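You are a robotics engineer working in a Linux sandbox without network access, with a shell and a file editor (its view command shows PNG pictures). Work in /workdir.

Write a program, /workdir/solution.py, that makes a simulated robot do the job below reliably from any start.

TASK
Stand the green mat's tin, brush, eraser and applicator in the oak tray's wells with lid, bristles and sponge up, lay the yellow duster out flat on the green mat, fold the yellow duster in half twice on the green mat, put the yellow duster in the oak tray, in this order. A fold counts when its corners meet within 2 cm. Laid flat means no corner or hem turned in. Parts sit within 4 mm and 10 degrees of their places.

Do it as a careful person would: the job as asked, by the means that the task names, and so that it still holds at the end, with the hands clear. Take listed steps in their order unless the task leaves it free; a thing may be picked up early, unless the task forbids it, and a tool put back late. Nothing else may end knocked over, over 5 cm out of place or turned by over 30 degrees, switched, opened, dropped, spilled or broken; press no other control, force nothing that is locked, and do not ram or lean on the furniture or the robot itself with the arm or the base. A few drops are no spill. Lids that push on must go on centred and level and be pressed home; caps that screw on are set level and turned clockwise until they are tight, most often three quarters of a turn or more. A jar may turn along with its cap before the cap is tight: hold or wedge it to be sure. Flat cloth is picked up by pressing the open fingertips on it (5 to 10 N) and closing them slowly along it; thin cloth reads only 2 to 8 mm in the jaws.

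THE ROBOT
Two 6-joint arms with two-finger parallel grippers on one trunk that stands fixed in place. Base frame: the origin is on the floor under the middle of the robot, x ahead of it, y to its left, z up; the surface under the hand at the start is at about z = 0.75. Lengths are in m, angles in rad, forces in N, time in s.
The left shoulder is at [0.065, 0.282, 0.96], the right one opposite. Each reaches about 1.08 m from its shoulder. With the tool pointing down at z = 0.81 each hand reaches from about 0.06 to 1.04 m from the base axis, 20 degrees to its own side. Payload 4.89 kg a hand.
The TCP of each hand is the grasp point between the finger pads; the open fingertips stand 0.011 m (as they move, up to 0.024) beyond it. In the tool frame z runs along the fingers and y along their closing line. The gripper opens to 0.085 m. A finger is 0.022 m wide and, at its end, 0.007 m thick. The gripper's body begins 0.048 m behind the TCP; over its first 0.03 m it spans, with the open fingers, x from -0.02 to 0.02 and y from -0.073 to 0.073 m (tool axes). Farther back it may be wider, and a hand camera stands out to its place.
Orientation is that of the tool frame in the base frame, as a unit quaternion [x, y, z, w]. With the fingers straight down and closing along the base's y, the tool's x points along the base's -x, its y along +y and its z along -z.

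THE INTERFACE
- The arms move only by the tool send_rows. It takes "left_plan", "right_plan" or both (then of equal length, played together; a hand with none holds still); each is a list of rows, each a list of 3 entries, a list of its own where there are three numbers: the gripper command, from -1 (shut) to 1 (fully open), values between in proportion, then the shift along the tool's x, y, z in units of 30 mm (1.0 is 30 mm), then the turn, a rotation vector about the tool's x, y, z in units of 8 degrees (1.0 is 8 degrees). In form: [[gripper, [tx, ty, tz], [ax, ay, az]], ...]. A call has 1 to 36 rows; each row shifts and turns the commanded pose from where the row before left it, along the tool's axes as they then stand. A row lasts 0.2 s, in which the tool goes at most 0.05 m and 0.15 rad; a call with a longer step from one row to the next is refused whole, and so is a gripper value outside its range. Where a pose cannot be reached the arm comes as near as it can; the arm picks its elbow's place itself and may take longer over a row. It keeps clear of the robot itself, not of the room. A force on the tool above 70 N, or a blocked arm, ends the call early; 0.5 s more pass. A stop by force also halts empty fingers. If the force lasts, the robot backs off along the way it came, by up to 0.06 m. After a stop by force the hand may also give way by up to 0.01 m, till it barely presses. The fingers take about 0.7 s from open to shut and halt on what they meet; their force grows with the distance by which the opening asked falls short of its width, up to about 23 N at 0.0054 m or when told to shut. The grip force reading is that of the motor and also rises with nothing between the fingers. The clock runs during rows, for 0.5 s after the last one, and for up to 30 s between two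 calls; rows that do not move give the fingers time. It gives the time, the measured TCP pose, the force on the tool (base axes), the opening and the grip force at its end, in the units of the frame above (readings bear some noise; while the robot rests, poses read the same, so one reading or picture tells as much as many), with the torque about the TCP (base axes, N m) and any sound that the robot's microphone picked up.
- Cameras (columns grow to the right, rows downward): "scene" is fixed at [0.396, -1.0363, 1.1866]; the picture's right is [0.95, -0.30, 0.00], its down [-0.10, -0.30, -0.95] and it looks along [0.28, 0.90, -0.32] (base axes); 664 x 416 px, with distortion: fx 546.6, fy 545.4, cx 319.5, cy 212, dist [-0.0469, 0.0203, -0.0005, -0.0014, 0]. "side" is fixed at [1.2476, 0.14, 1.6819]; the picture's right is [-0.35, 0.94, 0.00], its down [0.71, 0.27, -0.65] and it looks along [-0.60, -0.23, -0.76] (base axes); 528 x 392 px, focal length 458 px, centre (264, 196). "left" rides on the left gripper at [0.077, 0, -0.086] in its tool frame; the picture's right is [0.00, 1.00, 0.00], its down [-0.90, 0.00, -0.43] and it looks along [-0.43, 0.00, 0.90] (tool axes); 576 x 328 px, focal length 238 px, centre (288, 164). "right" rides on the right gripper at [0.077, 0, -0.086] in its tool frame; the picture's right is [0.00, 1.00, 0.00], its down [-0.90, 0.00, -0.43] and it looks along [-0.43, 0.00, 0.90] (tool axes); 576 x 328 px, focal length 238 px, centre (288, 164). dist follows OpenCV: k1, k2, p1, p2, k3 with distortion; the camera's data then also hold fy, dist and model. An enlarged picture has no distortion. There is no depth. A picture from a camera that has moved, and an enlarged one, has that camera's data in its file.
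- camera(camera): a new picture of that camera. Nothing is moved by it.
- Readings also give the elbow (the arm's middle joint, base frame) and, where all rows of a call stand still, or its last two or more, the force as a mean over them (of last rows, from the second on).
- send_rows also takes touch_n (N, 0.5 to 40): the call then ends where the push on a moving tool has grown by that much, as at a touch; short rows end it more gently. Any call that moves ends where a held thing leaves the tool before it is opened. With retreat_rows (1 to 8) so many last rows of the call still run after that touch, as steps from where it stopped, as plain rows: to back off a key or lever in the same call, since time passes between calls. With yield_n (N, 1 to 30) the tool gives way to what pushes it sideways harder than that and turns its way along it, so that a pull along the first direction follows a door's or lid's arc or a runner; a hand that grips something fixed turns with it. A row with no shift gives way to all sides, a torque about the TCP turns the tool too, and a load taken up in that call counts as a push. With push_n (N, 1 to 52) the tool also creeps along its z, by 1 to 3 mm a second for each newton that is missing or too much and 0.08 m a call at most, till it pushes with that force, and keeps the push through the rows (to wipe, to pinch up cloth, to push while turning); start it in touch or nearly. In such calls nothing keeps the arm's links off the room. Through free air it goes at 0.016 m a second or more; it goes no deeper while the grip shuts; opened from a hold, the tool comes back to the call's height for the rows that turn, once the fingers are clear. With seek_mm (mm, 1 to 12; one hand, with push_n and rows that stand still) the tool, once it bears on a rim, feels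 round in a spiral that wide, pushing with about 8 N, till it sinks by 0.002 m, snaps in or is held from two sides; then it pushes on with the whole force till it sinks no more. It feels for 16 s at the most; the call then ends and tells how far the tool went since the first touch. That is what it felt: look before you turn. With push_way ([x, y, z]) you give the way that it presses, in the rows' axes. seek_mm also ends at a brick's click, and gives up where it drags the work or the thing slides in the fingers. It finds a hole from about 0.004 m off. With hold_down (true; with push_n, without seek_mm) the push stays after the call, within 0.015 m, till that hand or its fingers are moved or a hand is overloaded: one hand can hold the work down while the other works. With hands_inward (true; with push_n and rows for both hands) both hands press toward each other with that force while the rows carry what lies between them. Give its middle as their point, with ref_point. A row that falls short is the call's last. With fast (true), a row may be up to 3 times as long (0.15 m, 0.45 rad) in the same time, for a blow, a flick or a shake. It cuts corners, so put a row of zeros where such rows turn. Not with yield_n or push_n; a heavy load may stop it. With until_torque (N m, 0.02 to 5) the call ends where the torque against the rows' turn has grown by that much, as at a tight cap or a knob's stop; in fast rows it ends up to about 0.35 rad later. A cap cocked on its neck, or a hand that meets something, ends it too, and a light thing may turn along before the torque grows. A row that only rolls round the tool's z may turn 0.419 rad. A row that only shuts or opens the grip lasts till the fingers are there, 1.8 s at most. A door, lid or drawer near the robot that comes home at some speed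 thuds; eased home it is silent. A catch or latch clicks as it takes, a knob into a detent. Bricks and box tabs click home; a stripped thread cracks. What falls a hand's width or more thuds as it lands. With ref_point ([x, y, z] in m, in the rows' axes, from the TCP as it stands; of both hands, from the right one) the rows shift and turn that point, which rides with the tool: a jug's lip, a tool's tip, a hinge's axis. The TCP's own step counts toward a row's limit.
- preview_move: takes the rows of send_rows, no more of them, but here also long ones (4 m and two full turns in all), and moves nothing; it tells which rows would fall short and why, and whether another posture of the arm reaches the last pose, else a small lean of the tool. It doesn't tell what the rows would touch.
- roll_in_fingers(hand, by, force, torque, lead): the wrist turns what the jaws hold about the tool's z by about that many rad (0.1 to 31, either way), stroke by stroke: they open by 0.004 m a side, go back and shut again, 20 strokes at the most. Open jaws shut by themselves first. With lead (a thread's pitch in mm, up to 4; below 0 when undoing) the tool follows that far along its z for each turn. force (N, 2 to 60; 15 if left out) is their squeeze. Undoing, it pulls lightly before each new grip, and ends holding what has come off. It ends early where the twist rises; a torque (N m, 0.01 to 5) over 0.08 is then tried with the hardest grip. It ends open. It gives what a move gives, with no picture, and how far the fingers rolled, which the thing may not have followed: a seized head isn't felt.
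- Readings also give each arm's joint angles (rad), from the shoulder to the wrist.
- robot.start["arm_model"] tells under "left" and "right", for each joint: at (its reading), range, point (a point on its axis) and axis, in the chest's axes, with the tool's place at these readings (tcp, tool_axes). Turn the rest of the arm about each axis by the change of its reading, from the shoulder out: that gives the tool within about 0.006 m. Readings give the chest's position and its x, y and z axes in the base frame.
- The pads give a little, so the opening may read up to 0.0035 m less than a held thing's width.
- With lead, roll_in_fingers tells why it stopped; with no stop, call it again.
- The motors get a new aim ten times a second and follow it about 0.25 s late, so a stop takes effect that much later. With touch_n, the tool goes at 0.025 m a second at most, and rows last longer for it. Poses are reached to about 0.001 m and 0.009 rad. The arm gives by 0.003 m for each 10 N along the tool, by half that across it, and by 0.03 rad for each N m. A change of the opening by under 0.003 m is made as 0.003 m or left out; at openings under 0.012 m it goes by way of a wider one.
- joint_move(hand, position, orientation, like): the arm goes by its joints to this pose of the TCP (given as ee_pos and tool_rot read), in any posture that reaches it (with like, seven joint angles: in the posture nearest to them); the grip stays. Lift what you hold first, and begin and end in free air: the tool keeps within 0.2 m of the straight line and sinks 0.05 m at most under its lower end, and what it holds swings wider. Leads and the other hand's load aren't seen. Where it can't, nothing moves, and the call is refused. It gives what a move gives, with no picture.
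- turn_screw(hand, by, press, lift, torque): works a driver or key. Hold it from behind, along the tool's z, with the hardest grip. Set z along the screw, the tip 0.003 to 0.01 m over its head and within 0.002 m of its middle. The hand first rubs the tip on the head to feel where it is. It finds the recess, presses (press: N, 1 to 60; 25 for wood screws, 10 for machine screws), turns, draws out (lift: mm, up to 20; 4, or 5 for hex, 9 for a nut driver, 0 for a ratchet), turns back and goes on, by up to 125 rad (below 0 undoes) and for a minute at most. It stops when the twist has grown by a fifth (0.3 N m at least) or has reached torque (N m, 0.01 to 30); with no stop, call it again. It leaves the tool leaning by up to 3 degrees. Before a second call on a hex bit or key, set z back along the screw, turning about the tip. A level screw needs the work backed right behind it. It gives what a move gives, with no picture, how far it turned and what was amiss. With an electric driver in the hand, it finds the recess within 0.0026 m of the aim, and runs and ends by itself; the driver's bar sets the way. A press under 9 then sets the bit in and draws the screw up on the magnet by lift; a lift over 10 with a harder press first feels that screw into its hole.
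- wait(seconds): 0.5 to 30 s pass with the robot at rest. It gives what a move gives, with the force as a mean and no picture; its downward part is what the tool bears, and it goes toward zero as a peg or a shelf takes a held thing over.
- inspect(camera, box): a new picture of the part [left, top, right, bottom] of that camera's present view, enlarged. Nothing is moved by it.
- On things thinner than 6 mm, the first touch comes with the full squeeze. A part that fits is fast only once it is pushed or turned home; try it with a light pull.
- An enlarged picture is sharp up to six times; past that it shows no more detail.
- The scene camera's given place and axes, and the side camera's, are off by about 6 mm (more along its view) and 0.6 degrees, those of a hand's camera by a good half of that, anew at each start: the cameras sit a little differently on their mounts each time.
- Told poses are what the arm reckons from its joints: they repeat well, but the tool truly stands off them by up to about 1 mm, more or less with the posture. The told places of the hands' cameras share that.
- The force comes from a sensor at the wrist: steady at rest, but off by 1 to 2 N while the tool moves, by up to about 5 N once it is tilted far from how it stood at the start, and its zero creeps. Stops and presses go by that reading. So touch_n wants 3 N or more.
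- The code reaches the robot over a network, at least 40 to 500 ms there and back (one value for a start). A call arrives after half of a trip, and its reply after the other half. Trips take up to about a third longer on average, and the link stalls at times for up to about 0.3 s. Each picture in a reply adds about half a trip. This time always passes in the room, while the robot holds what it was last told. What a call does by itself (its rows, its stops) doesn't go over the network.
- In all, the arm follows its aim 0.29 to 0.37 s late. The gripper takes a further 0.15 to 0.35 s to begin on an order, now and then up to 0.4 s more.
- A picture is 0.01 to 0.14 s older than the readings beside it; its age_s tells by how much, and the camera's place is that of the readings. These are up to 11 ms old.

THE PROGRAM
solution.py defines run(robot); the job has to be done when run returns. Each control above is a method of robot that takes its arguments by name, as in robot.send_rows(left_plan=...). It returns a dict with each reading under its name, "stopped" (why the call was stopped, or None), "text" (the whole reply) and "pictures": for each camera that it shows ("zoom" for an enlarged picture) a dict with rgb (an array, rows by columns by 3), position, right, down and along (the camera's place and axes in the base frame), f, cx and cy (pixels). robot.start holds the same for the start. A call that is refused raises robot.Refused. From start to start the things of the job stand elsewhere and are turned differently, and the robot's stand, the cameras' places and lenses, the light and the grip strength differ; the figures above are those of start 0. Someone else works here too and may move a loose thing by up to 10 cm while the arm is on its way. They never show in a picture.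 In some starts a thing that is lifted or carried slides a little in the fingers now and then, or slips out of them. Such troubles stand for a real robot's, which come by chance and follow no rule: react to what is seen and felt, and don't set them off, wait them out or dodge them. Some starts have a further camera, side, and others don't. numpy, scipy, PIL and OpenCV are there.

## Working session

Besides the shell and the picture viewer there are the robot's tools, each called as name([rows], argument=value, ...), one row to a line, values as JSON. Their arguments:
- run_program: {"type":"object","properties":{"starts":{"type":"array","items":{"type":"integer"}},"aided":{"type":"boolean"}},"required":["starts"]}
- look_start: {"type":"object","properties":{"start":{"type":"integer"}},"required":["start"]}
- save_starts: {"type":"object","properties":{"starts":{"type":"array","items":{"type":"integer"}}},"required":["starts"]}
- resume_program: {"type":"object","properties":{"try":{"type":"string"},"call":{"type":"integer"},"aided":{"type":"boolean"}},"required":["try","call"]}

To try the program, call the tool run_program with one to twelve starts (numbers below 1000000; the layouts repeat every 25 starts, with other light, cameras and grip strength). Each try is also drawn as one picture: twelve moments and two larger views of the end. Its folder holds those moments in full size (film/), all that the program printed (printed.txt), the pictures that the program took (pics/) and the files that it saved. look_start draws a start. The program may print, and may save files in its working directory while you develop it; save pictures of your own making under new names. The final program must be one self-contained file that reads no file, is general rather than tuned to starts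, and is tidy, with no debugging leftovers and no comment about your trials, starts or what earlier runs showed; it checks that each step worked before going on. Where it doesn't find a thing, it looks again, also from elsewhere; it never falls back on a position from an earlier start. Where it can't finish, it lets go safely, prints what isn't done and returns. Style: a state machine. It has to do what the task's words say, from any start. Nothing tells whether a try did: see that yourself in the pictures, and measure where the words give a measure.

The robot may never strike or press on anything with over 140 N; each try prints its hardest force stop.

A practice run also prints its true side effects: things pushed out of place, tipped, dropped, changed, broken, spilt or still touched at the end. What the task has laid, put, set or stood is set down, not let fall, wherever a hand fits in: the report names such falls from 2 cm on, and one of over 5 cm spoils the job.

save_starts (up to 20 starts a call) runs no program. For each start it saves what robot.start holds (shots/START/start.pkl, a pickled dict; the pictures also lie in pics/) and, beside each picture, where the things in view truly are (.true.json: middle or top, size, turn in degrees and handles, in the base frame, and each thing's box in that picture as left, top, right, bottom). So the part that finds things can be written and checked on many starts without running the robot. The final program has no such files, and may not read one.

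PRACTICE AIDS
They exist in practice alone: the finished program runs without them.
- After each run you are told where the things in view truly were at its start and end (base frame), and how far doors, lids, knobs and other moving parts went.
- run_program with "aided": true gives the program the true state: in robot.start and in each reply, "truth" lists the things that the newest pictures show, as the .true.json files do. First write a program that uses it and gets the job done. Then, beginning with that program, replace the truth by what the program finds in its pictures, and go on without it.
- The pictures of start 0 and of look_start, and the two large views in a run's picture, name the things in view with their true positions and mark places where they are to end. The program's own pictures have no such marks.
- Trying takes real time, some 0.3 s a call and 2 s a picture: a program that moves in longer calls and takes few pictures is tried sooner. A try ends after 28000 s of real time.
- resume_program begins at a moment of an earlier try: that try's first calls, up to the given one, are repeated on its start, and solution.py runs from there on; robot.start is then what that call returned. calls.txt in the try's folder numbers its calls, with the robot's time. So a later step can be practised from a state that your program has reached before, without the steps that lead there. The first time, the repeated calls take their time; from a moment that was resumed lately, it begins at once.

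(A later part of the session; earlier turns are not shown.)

View /tmp/m.png

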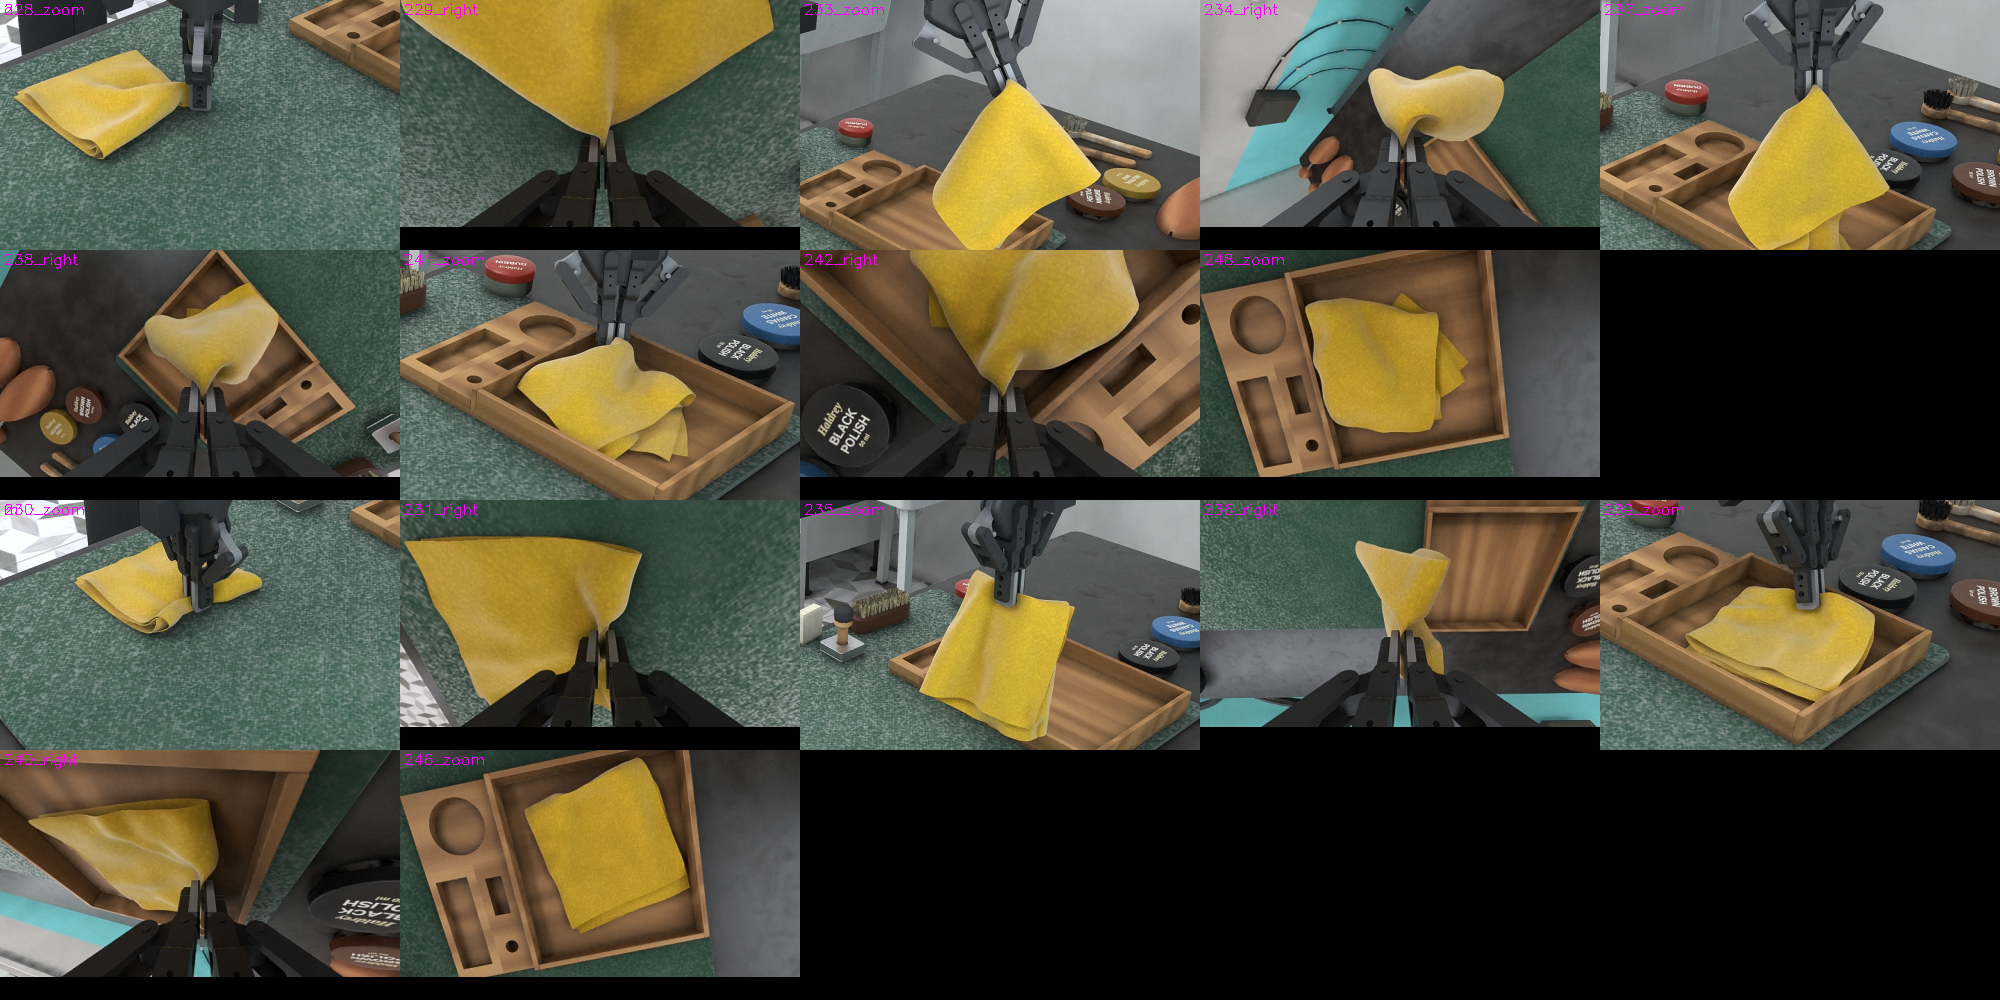

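```bash
cd /workdir && ls dev && cat dev/p1_motion.py
```

```text
__pycache__
base.py
build.py
cam.py
dbg.py
e1.py
e2.py
e3.py
e4.py
e5.py
e6.py
e7.py
e8.py
e9.py
ed.py
kin.py
mont.py
off.py
offc.py
p1_motion.py
p2_vision.py
p3_shapes.py
p4_eyes.py
p5_kit.py
p6_outline.py
p7_cloth.py
p8_duster.py
p9_job.py
pc.py
pic.py
queue
rs.py
show.py
x.py
import math

import cv2
import numpy as np
from scipy import ndimage, optimize
from scipy.spatial.transform import Rotation

# ---------------------------------------------------------------- geometry

HANDS = ("left", "right")
OTHER = {"left": "right", "right": "left"}
SIDE = {"left": 1.0, "right": -1.0}
SHOULDER = {h: np.array([0.06, 0.42 * SIDE[h], 0.96]) for h in HANDS}
WRIST_OFFSET, WRIST_LINK, TOOL_LENGTH = 0.134, 0.100, 0.242
MAX_SPAN = 0.800            # shoulder to wrist, a little short of a straight elbow
MAX_ROLL = 2.95             # of the last joint
OPEN = 0.085
UP = np.array([0.0, 0.0, 1.0])
CAMERA_AT = np.array([0.077, 0.0, -0.086])
CAMERA_AXES = Rotation.from_euler("zy", [math.pi / 2, -0.445]).as_matrix()   # right, down, along
CAMERA_PITCH = 0.445  # build: drop


def unit(v):
    v = np.asarray(v, float)
    return v / max(np.linalg.norm(v), 1e-12)


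def heading(v):
    return math.atan2(v[1], v[0])


def along(angle):
    return np.array([math.cos(angle), math.sin(angle)])


def across(v):
    return np.array([-v[1], v[0]])


def at(xy, z):
    return np.array([xy[0], xy[1], z])


def wrap(angle, period=2 * math.pi):
    return (angle + period / 2) % period - period / 2


def apart(a, b):
    return float(np.linalg.norm(np.asarray(a) - np.asarray(b)))


def turn(rotvec):
    return Rotation.from_rotvec(rotvec).as_matrix()


def tool(yaw=0.0, lean=(0.0, 0.0)):
    """Fingers down, camera behind the heading `yaw`, then the tips leant along `lean` (rad)."""
    return turn([lean[1], -lean[0], 0.0]) @ turn(UP * yaw) @ np.diag([-1.0, 1.0, -1.0])


def fingertip(gap):
    """How far the fingertips stand beyond the TCP at this opening."""
    return float(np.interp(gap, [0, 0.02, 0.04, 0.06, OPEN], [0.0239, 0.0241, 0.0222, 0.0187, 0.011]))


def posture(hand, p, rot):
    """Shoulder-to-wrist span, last joint's angle and distance from the wrist's singularity."""
    w = p - TOOL_LENGTH * rot[:, 2] - SHOULDER[hand]
    swing = heading(w) + SIDE[hand] * math.asin(min(1.0, WRIST_OFFSET / math.hypot(w[0], w[1])))
    ahead, normal = at(along(swing), 0), at(across(along(swing)), 0)
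    link = np.cross(rot[:, 2], normal)
    freedom = np.linalg.norm(link)
    elbow_side = w - WRIST_LINK * link / freedom
    roll = math.atan2(link @ rot[:, 1], -link @ rot[:, 0])
    return math.hypot(elbow_side @ ahead, elbow_side[2]), roll, freedom


def reachable(hand, p, rot):
    span, roll, freedom = posture(hand, p, rot)
    return 0.2 < span <= MAX_SPAN and abs(roll) <= MAX_ROLL and freedom > 0.3


def outward(hand, p):
    return unit((np.asarray(p)[:2] - SHOULDER[hand][:2]))


def reaching(hand, p, yaw, lean=(0.0, 0.0)):
    """The tool's axes for `yaw` and `lean`, leant outward as far as it takes to reach p."""
    for extra in np.arange(0.0, 1.5, 0.02):
        rot = tool(yaw, np.asarray(lean) + extra * outward(hand, p))
        if posture(hand, p, rot)[0] <= MAX_SPAN:
            break
    return rot


def segment(hand, start, goal, step, rows=None):
    """Poses on the straight way between two poses, rolling the way that the last joint allows."""
    (p, rot), (q, end) = start, goal
    axis = np.cross(rot[:, 2], end[:, 2])
    swing = unit(axis) * math.atan2(np.linalg.norm(axis), rot[:, 2] @ end[:, 2])
    rest = (turn(swing) @ rot).T @ end
    twist = math.atan2(rest[1, 0], rest[0, 0])
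    rolled = posture(hand, q, end)[1] - posture(hand, p, rot)[1]
    twist += 2 * math.pi * round((rolled - twist) / (2 * math.pi))
    angle = math.hypot(np.linalg.norm(swing), twist)
    n = rows or max(1, math.ceil(apart(p, q) / step), math.ceil(angle / 0.14))
    return [(p + (q - p) * k / n, turn(swing * k / n) @ rot @ turn(UP * twist * k / n))
            for k in range(1, n + 1)]


# ---------------------------------------------------------------- the robot

class Setback(Exception):
    """A step did not turn out as planned."""


class Rig:
    """Absolute moves and pictures on top of the robot's relative rows."""

    def __init__(self, robot):
        self.robot = robot
        self.reply = robot.start
        self.aim = {h: self.pose(h) for h in HANDS}
        self.asked = {h: min(OPEN, self.gap(h)) for h in HANDS}

    def pose(self, hand):
        return (np.array(self.reply[hand + "_ee_pos"], float),
                Rotation.from_quat(self.reply[hand + "_tool_rot"]).as_matrix())

    def gap(self, hand):
        return float(self.reply[hand + "_finger_gap"])

    def force(self, hand):
        return np.array(self.reply[hand + "_wrist_force"], float)

    def play(self, paths, gaps=None, **options):
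        """Run lists of poses (and openings), one row each; returns why it stopped, or None."""
        count = max(len(path) for path in paths.values())
        for first in range(0, count, 36):
            plans = {}
            for hand, path in paths.items():
                plans[hand + "_plan"] = plan = []
                for k in range(first, min(first + 36, count)):
                    (p, rot), (q, end) = self.aim[hand], path[min(k, len(path) - 1)]
                    if gaps and hand in gaps:
                        self.asked[hand] = gaps[hand][min(k, len(gaps[hand]) - 1)]
                    plan.append([float(np.clip(2 * self.asked[hand] / OPEN - 1, -1, 1)),
                                 (rot.T @ (q - p) / 0.03).tolist(),
                                 (Rotation.from_matrix(rot.T @ end).as_rotvec() / math.radians(8)).tolist()])
                    self.aim[hand] = (q, end)
            self.reply = self.robot.send_rows(**plans, **options)
            stopped = self.reply["stopped"]
            for hand in paths:
                if stopped or "push_n" in options or apart(self.aim[hand][0], self.pose(hand)[0]) > 0.006:
                    self.aim[hand] = self.pose(hand)
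            if stopped:
                return stopped
        return None

    def route(self, ways, step=0.045):
        """Rows through each hand's list of poses; the hands pass their poses together."""
        paths = {hand: [] for hand in ways}
        for k in range(max(len(poses) for poses in ways.values())):
            legs = {hand: (paths[hand][-1] if paths[hand] else self.aim[hand], poses[min(k, len(poses) - 1)])
                    for hand, poses in ways.items()}
            rows = max(len(segment(hand, *leg, step)) for hand, leg in legs.items())
            for hand, leg in legs.items():
                paths[hand] += segment(hand, *leg, step, rows)
        return paths

    def go(self, hand, *poses, step=0.045, gap=None, **options):
        return self.play(self.route({hand: poses}, step), None if gap is None else {hand: [gap]}, **options)

    def fingers(self, hands, gaps):
        return self.play({h: [self.aim[h]] * len(gaps) for h in hands}, {h: gaps for h in hands})

    def settle(self, hand, pose):
        """Brings the hand to a pose and takes out most of what the arm sags by."""
        self.go(hand, pose, pose, pose, pose)
        miss = pose[0] - self.pose(hand)[0]
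        if 0.0005 < np.linalg.norm(miss) < 0.006:
            self.go(hand, *[(pose[0] + 0.7 * miss, pose[1])] * 3)
```

```bash
cd /workdir && cat dev/p7_cloth.py dev/p6_outline.py
```

```text
from p6_outline import *  # build: drop


# ---------------------------------------------------------------- holding the duster

HANG_Z = 1.29               # of the fingertips that hold it by one corner
INSET = 0.013               # of a pinch from the side hem


def tipped(hand, tip, yaw, leans, gap=0.0):
    """The pose with the fingertips at `tip` for the first of `leans` in reach, and that lean's rank from 0 to 1."""
    for k, lean in enumerate(leans):
        rot = tool(yaw, lean)
        p = tip - fingertip(gap) * rot[:, 2]
        if posture(hand, p, rot)[0] <= MAX_SPAN:
            return (p, rot), k / len(leans)
    return (p, rot), 1.0


def leant(hand, tip, yaw, lean):
    """As `tipped`, for one lean, to which as much of an outward lean is added as it takes to reach."""
    return tipped(hand, tip, yaw, [lean + t * outward(hand, tip) for t in np.arange(0.0, 1.3, 0.02)])


def laying_leans(hand, tip, way, least):
    """Leans from `least` along `way` on, first further that way and then round toward the arm's reach."""
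    swing = wrap(heading(outward(hand, tip)) - heading(way))
    most = max(least, 1.0 * math.cos(swing))
    first = [size * way for size in np.arange(least, most, 0.03)]
    return first + [(1 - t) * most * way + t * 1.25 * outward(hand, tip) for t in np.linspace(0, 1, 30)]


def pinch_pose(hand, xy, yaw, z, gap, tilt=(0.0, 0.0)):
    """The pose with both fingertips on the level z, leant about their closing line only; also gives the lean."""
    way = along(yaw) * np.sign(along(yaw) @ outward(hand, xy))
    for lean in np.arange(0.0, 0.9, 0.03):
        rot = tool(yaw, lean * way + tilt)
        p = at(xy + way * min(0.008, 0.08 * lean), z + 0.011 * math.sin(lean)) - fingertip(gap) * rot[:, 2]
        if posture(hand, p + 0.02 * UP, rot)[0] <= MAX_SPAN:
            break
    return (p, rot), lean


class Pair:
    """Both hands on one line of the cloth: their distance from its middle and their yaws from its heading."""

    def __init__(self, half, twists):
        self.half, self.twists = half, twists

    def poses(self, x, y, z, angle, lean):
        """Each hand's pose and strain, with the line's middle at x, y, z and the tips leant along `angle`."""
        way, found = along(angle), {}
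        for hand in HANDS:
            tip = at((x, y) + SIDE[hand] * self.half * across(way), z)
            leans = laying_leans(hand, tip, way if lean >= 0 else -way, abs(lean))
            found[hand] = tipped(hand, tip, angle + self.twists[hand], leans)
        return found


class Hands:
    """The ways in which the fingers take, move and leave the cloth."""

    def __init__(self, rig, eyes, kit):
        self.rig, self.eyes, self.kit = rig, eyes, kit

    def level(self, xy):
        """The height of what lies under the cloth at this place."""
        local = self.kit.tray.into(xy)
        if TRAY.beyond(local) < 0:
            return FLOOR_Z if TRAY.beyond(local) < -0.015 and local[0] > BLOCK_END + 0.015 else WALL_Z
        return MAT_Z if MAT.beyond(self.kit.mat.into(xy)) < 0 else TABLE_Z

    def holding(self, *hands):
        if any(self.rig.gap(hand) < 0.0008 for hand in hands):
            raise Setback("the duster is not in the fingers")

    def tips(self, hand):
        p, rot = self.rig.pose(hand)
        return p + rot[:, 2] * fingertip(0.0)

    def move(self, ways, step=0.03, **options):
        stopped = self.rig.play(self.rig.route(ways, step), **options)
        if stopped and "touch_n" not in options:
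            raise Setback(f"a hand was stopped: {stopped}")

    def shift(self, hands, *shifts, step=0.02):
        self.move({h: [(self.rig.aim[h][0] + s, self.rig.aim[h][1]) for s in shifts] for h in hands}, step)

    def touch_down(self, poses, gap):
        """Brings open fingertips from above to their poses."""
        self.eyes.travel({h: (p + 0.04 * UP, rot) for h, (p, rot) in poses.items()}, gap)
        self.move({h: [pose] for h, pose in poses.items()}, 0.012)

    def pinch(self, grips, gap):
        """Presses the fingertips on the cloth and shuts them along it; `grips` gives each hand's place and yaw."""
        rig = self.rig
        self.touch_down({h: pinch_pose(h, xy, yaw, self.level(xy) + 0.002, gap)[0] for h, (xy, yaw) in grips.items()}, gap)
        gaps = [gap] * 3 + list(np.linspace(gap, 0, 4)[1:])
        rig.play({h: [rig.aim[h]] * len(gaps) for h in grips}, {h: gaps for h in grips}, push_n=7)
        note("pinched", [(h, rig.gap(h), rig.force(h)[2], pinch_pose(h, *grips[h], MAT_Z, gap)[1]) for h in grips])  # dbg
        self.holding(*grips)

    def pinch_edge(self, hand, edge, way, yaw, bite, tilt, push):
        """Pins the layers down `bite` inside their edge with one finger and rolls the edge up to it with the other."""
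        rig, gap = self.rig, bite + 0.01
        z = MAT_Z + (gap / 2 + 0.007) * tilt + 0.003
        self.touch_down({hand: pinch_pose(hand, edge + way * (bite - gap / 2), yaw, z, gap, way * tilt)[0]}, gap)
        rig.play({hand: [rig.aim[hand]] * 3}, push_n=push)
        p, rot = rig.aim[hand]
        gaps = list(np.linspace(gap, 0, 6)[1:]) + [0.0] * 3
        path = [(p + at(way, -tilt) * (gap - g) / 2 - rot[:, 2] * (fingertip(g) - fingertip(gap)), rot) for g in gaps]
        rig.play({hand: path}, {hand: gaps}, push_n=push)
        self.shift([hand], *[0.004 * UP] * 3)
        note("edge", hand, rig.gap(hand), rig.pose(hand)[0])  # dbg
        self.holding(hand)

    def press(self, hand, xy, yaw, gap):
        """Presses the open fingertips straight down on the cloth, which takes a curl out of it."""
        self.touch_down({hand: pinch_pose(hand, xy, yaw, self.level(xy) + 0.003, gap)[0]}, gap)
        self.rig.play({hand: [self.rig.aim[hand]] * 4}, push_n=4)
        self.shift([hand], 0.04 * UP)

    def sweep(self, pair, keys, step):
        """Moves a pair of hands through keys of x, y, z, heading and lean."""
        keys, dense = np.array(keys, float), []
        for a, b in zip(keys, keys[1:]):
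            count = math.ceil(max(apart(a[:3], b[:3]) + pair.half * abs(b[3] - a[3]), 1e-6) / step)
            dense += [pair.poses(*(a + (b - a) * k / count)) for k in range(1, count + 1)]
        self.move({hand: [poses[hand][0] for poses in dense] for hand in HANDS}, 0.045)
        self.holding(*HANDS)

    def slide_out(self, ways):
        """Opens fingers that lean along each hand's way and draws them back from the cloth."""
        aim = self.rig.aim
        self.rig.fingers(ways, [0.02])
        self.move({h: [(aim[h][0] + at(-back * way, rise), aim[h][1]) for back, rise in ((0.04, 0.016), (0.045, 0.07))]
                   for h, way in ways.items()}, 0.02)

    def reach_under(self, point, azimuth, back, dip=0.445):
        """The pose of a hand that comes from aside, its camera below it, `back` short of the point."""
        rot = tool(azimuth, along(azimuth) * (math.pi / 2 - dip))
        return point - at(along(azimuth), 0) * back, rot

    def take_lowest(self, holder, spot):
        """Hangs the cloth over a spot and takes its lowest tip with the other hand; gives the length between."""
        rig, taker = self.rig, OTHER[holder]
        azimuth = heading(outward(taker, spot)) - SIDE[taker] * 0.7
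        yaw, top = azimuth + math.pi, at(spot, HANG_Z)
        hang = tipped(holder, top, yaw, [t * outward(holder, spot) for t in np.arange(0, 1.4, 0.03)])[0]
        p, rot = rig.aim[holder]
        self.move({holder: [(at(p, HANG_Z), reaching(holder, at(p, HANG_Z), heading(-rot[:, 0]))), hang]})
        self.holding(holder)
        for _ in range(3):
            tip, lines = top + at(along(yaw) * 0.05, -0.35), []
            aside = max((azimuth - 0.8, azimuth + 0.8),
                        key=lambda a: -abs(posture(taker, *self.reach_under(tip, a, 0.2))[0] - 0.5))
            for way, back in ((aside, 0.2), (azimuth, 0.2), (azimuth, 0.08)):
                view = self.reach_under(tip + 0.015 * UP, way, back)
                rig.go(taker, view, view, view, gap=0.07)
                line = lowest_tip(self.eyes.look(taker), tip)
                if line is None:
                    raise Setback("the duster is not seen to hang from the hand")
                lines.append(line)
                tip = meeting(lines) if len(lines) > 1 else line[1]
                note("tip", tip, self.rig.pose(taker)[0])  # dbg
            truth(rig, "hanging")  # dbg
            self.move({taker: [self.reach_under(tip + 0.016 * UP, azimuth, 0.0)] * 2}, 0.02)
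            rig.fingers([taker], [0.0])
            if rig.gap(taker) > 0.0008:
                return apart(top, tip)
            rig.go(taker, self.reach_under(tip, azimuth, 0.2), gap=0.07)
        raise Setback("the duster's lowest corner was missed")
from p5_kit import *  # build: drop


# ---------------------------------------------------------------- seeing the duster

HEM = 0.294


class Corner:
    """A convex corner of an outline, with the ways along its two edges."""

    def __init__(self, point, back, forth):
        self.point, self.back, self.forth = point, unit(back), unit(forth)
        self.angle = math.acos(np.clip(self.back @ self.forth, -1, 1))
        self.inward = unit(self.back + self.forth)


class Outline:
    """The duster's outline from above, anticlockwise in steps of a millimetre."""

    def __init__(self, blob):
        self.blob, self.centre, self.area = blob, blob.centre, blob.area
        ring = blob.outline if cv2.contourArea(np.float32(blob.outline), True) > 0 else blob.outline[::-1]
        ring = ndimage.gaussian_filter1d(ring, 1.0, axis=0, mode="wrap")
        run = np.cumsum(np.linalg.norm(ring - np.roll(ring, 1, 0), axis=1))
        self.line = np.column_stack([np.interp(np.arange(0, run[-1], 0.001), run, v, period=run[-1]) for v in ring.T])

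    def corners(self, arm, widest):
        """The corners narrower than `widest` between chords of the length `arm`, by their places in the line."""
        steps = round(arm * 1000)
        back, forth = (np.roll(self.line, k, 0) - self.line for k in (steps, -steps))
        angle = (np.arctan2(*back.T[::-1]) - np.arctan2(*forth.T[::-1])) % (2 * math.pi)
        peaks = (angle == ndimage.minimum_filter1d(angle, 2 * steps, mode="wrap")) & (angle < widest)
        return {int(k): Corner(self.line[k], back[k], forth[k]) for k in np.flatnonzero(peaks)}

    def hems(self):
        """Pairs of corners, right and left as seen from the cloth, that a hem seems to join, and their flaws."""
        corners, found = self.corners(0.03, 2.3), []
        for i, right in corners.items():
            for j, left in corners.items():
                length = apart(right.point, left.point)
                if -0.045 < length - HEM < 0.02:
                    between = np.roll(self.line, -i, 0)[:(j - i) % len(self.line)]
                    bow = np.abs((between - right.point) @ across(unit(left.point - right.point))).max()
                    skew = max(abs(corner.angle - math.pi / 2) for corner in (right, left))
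                    if bow < 0.025:
                        found.append((abs(length - HEM) + bow + 0.03 * skew, right, left))
        return found

    def box(self, angle):
        """The frame and size of the rectangle, turned by about `angle`, that the edges follow, and its corners.

        The corners are the outline's own, near right first and then anticlockwise.
        """
        frame = Frame(self.blob.frame.centre, angle + wrap(self.blob.frame.angle - angle, math.pi / 2))
        for _ in range(2):
            local = frame.into(self.line)
            scaled = local / np.abs(local).max(0)
            sides, slopes = [], []
            for axis, sign in ((0, -1), (0, 1), (1, -1), (1, 1)):
                side = local[(sign * scaled[:, axis] > 0.5) & (np.abs(scaled[:, 1 - axis]) < 0.8)]
                slope, level = np.polyfit(side[:, 1 - axis], side[:, axis], 1) if len(side) > 5 else (0.0, 0.0)
                sides.append(level)
                slopes.append(slope if axis else -slope)
            sides = np.reshape(sides, (2, 2))
            frame = Frame(frame.out(sides.mean(1)), frame.angle + np.mean(slopes))
        local = frame.into(self.line)
        corners = np.array([local[(local @ way).argmax()] for way in ((-1, -1), (1, -1), (1, 1), (-1, 1))])
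        return frame, sides[:, 1] - sides[:, 0] + self.blob.chart.cell, corners


def spot_duster(pictures, centre, half, z, cell):
    """The largest yellow patch that the pictures show round `centre`, if it is large enough for the duster."""
    chart = Chart(pictures, centre, half, z, cell)
    blobs = chart.blobs(chart.yellow, close=0.002)
    return blobs[0] if blobs and blobs[0].area > 0.007 else None


def lowest_tip(picture, near):
    """The sight line to the lowest point of the cloth that hangs about the point `near`, or None."""
    count, labels = cv2.connectedComponents(np.uint8(is_yellow(*tints(picture.rgb)[:2]) & (picture.free > 0)))
    rays = picture.rays(np.moveaxis(np.indices(labels.shape)[::-1], 0, -1) + 0.5)
    facing = at(unit((near - picture.position)[:2]), 0)
    points = picture.position + rays * ((near - picture.position) @ facing / (rays @ facing))[..., None]
    within = (np.linalg.norm(points[..., :2] - near[:2], axis=-1) < 0.18) & (points[..., 2] > picture.position[2] - 0.05)
    sizes = np.bincount(labels[within], minlength=count)[1:]
    if count < 2 or sizes.max() < 60:
        return None
    cloth = within & np.isin(labels, 1 + np.flatnonzero(sizes > 0.2 * sizes.max()))
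    bottom = cloth & (points[..., 2] < points[cloth][:, 2].min() + 0.002)
    return picture.position, points[bottom][points[bottom][:, 2].argmin()]


def meeting(lines):
    """The point nearest to sight lines, each given by its camera and a point on it; near views count more."""
    weights = [(np.eye(3) - np.outer(unit(q - p), unit(q - p))) / apart(p, q) ** 2 for p, q in lines]
    return np.linalg.solve(sum(weights), sum(w @ p for w, (p, _) in zip(weights, lines)))
```

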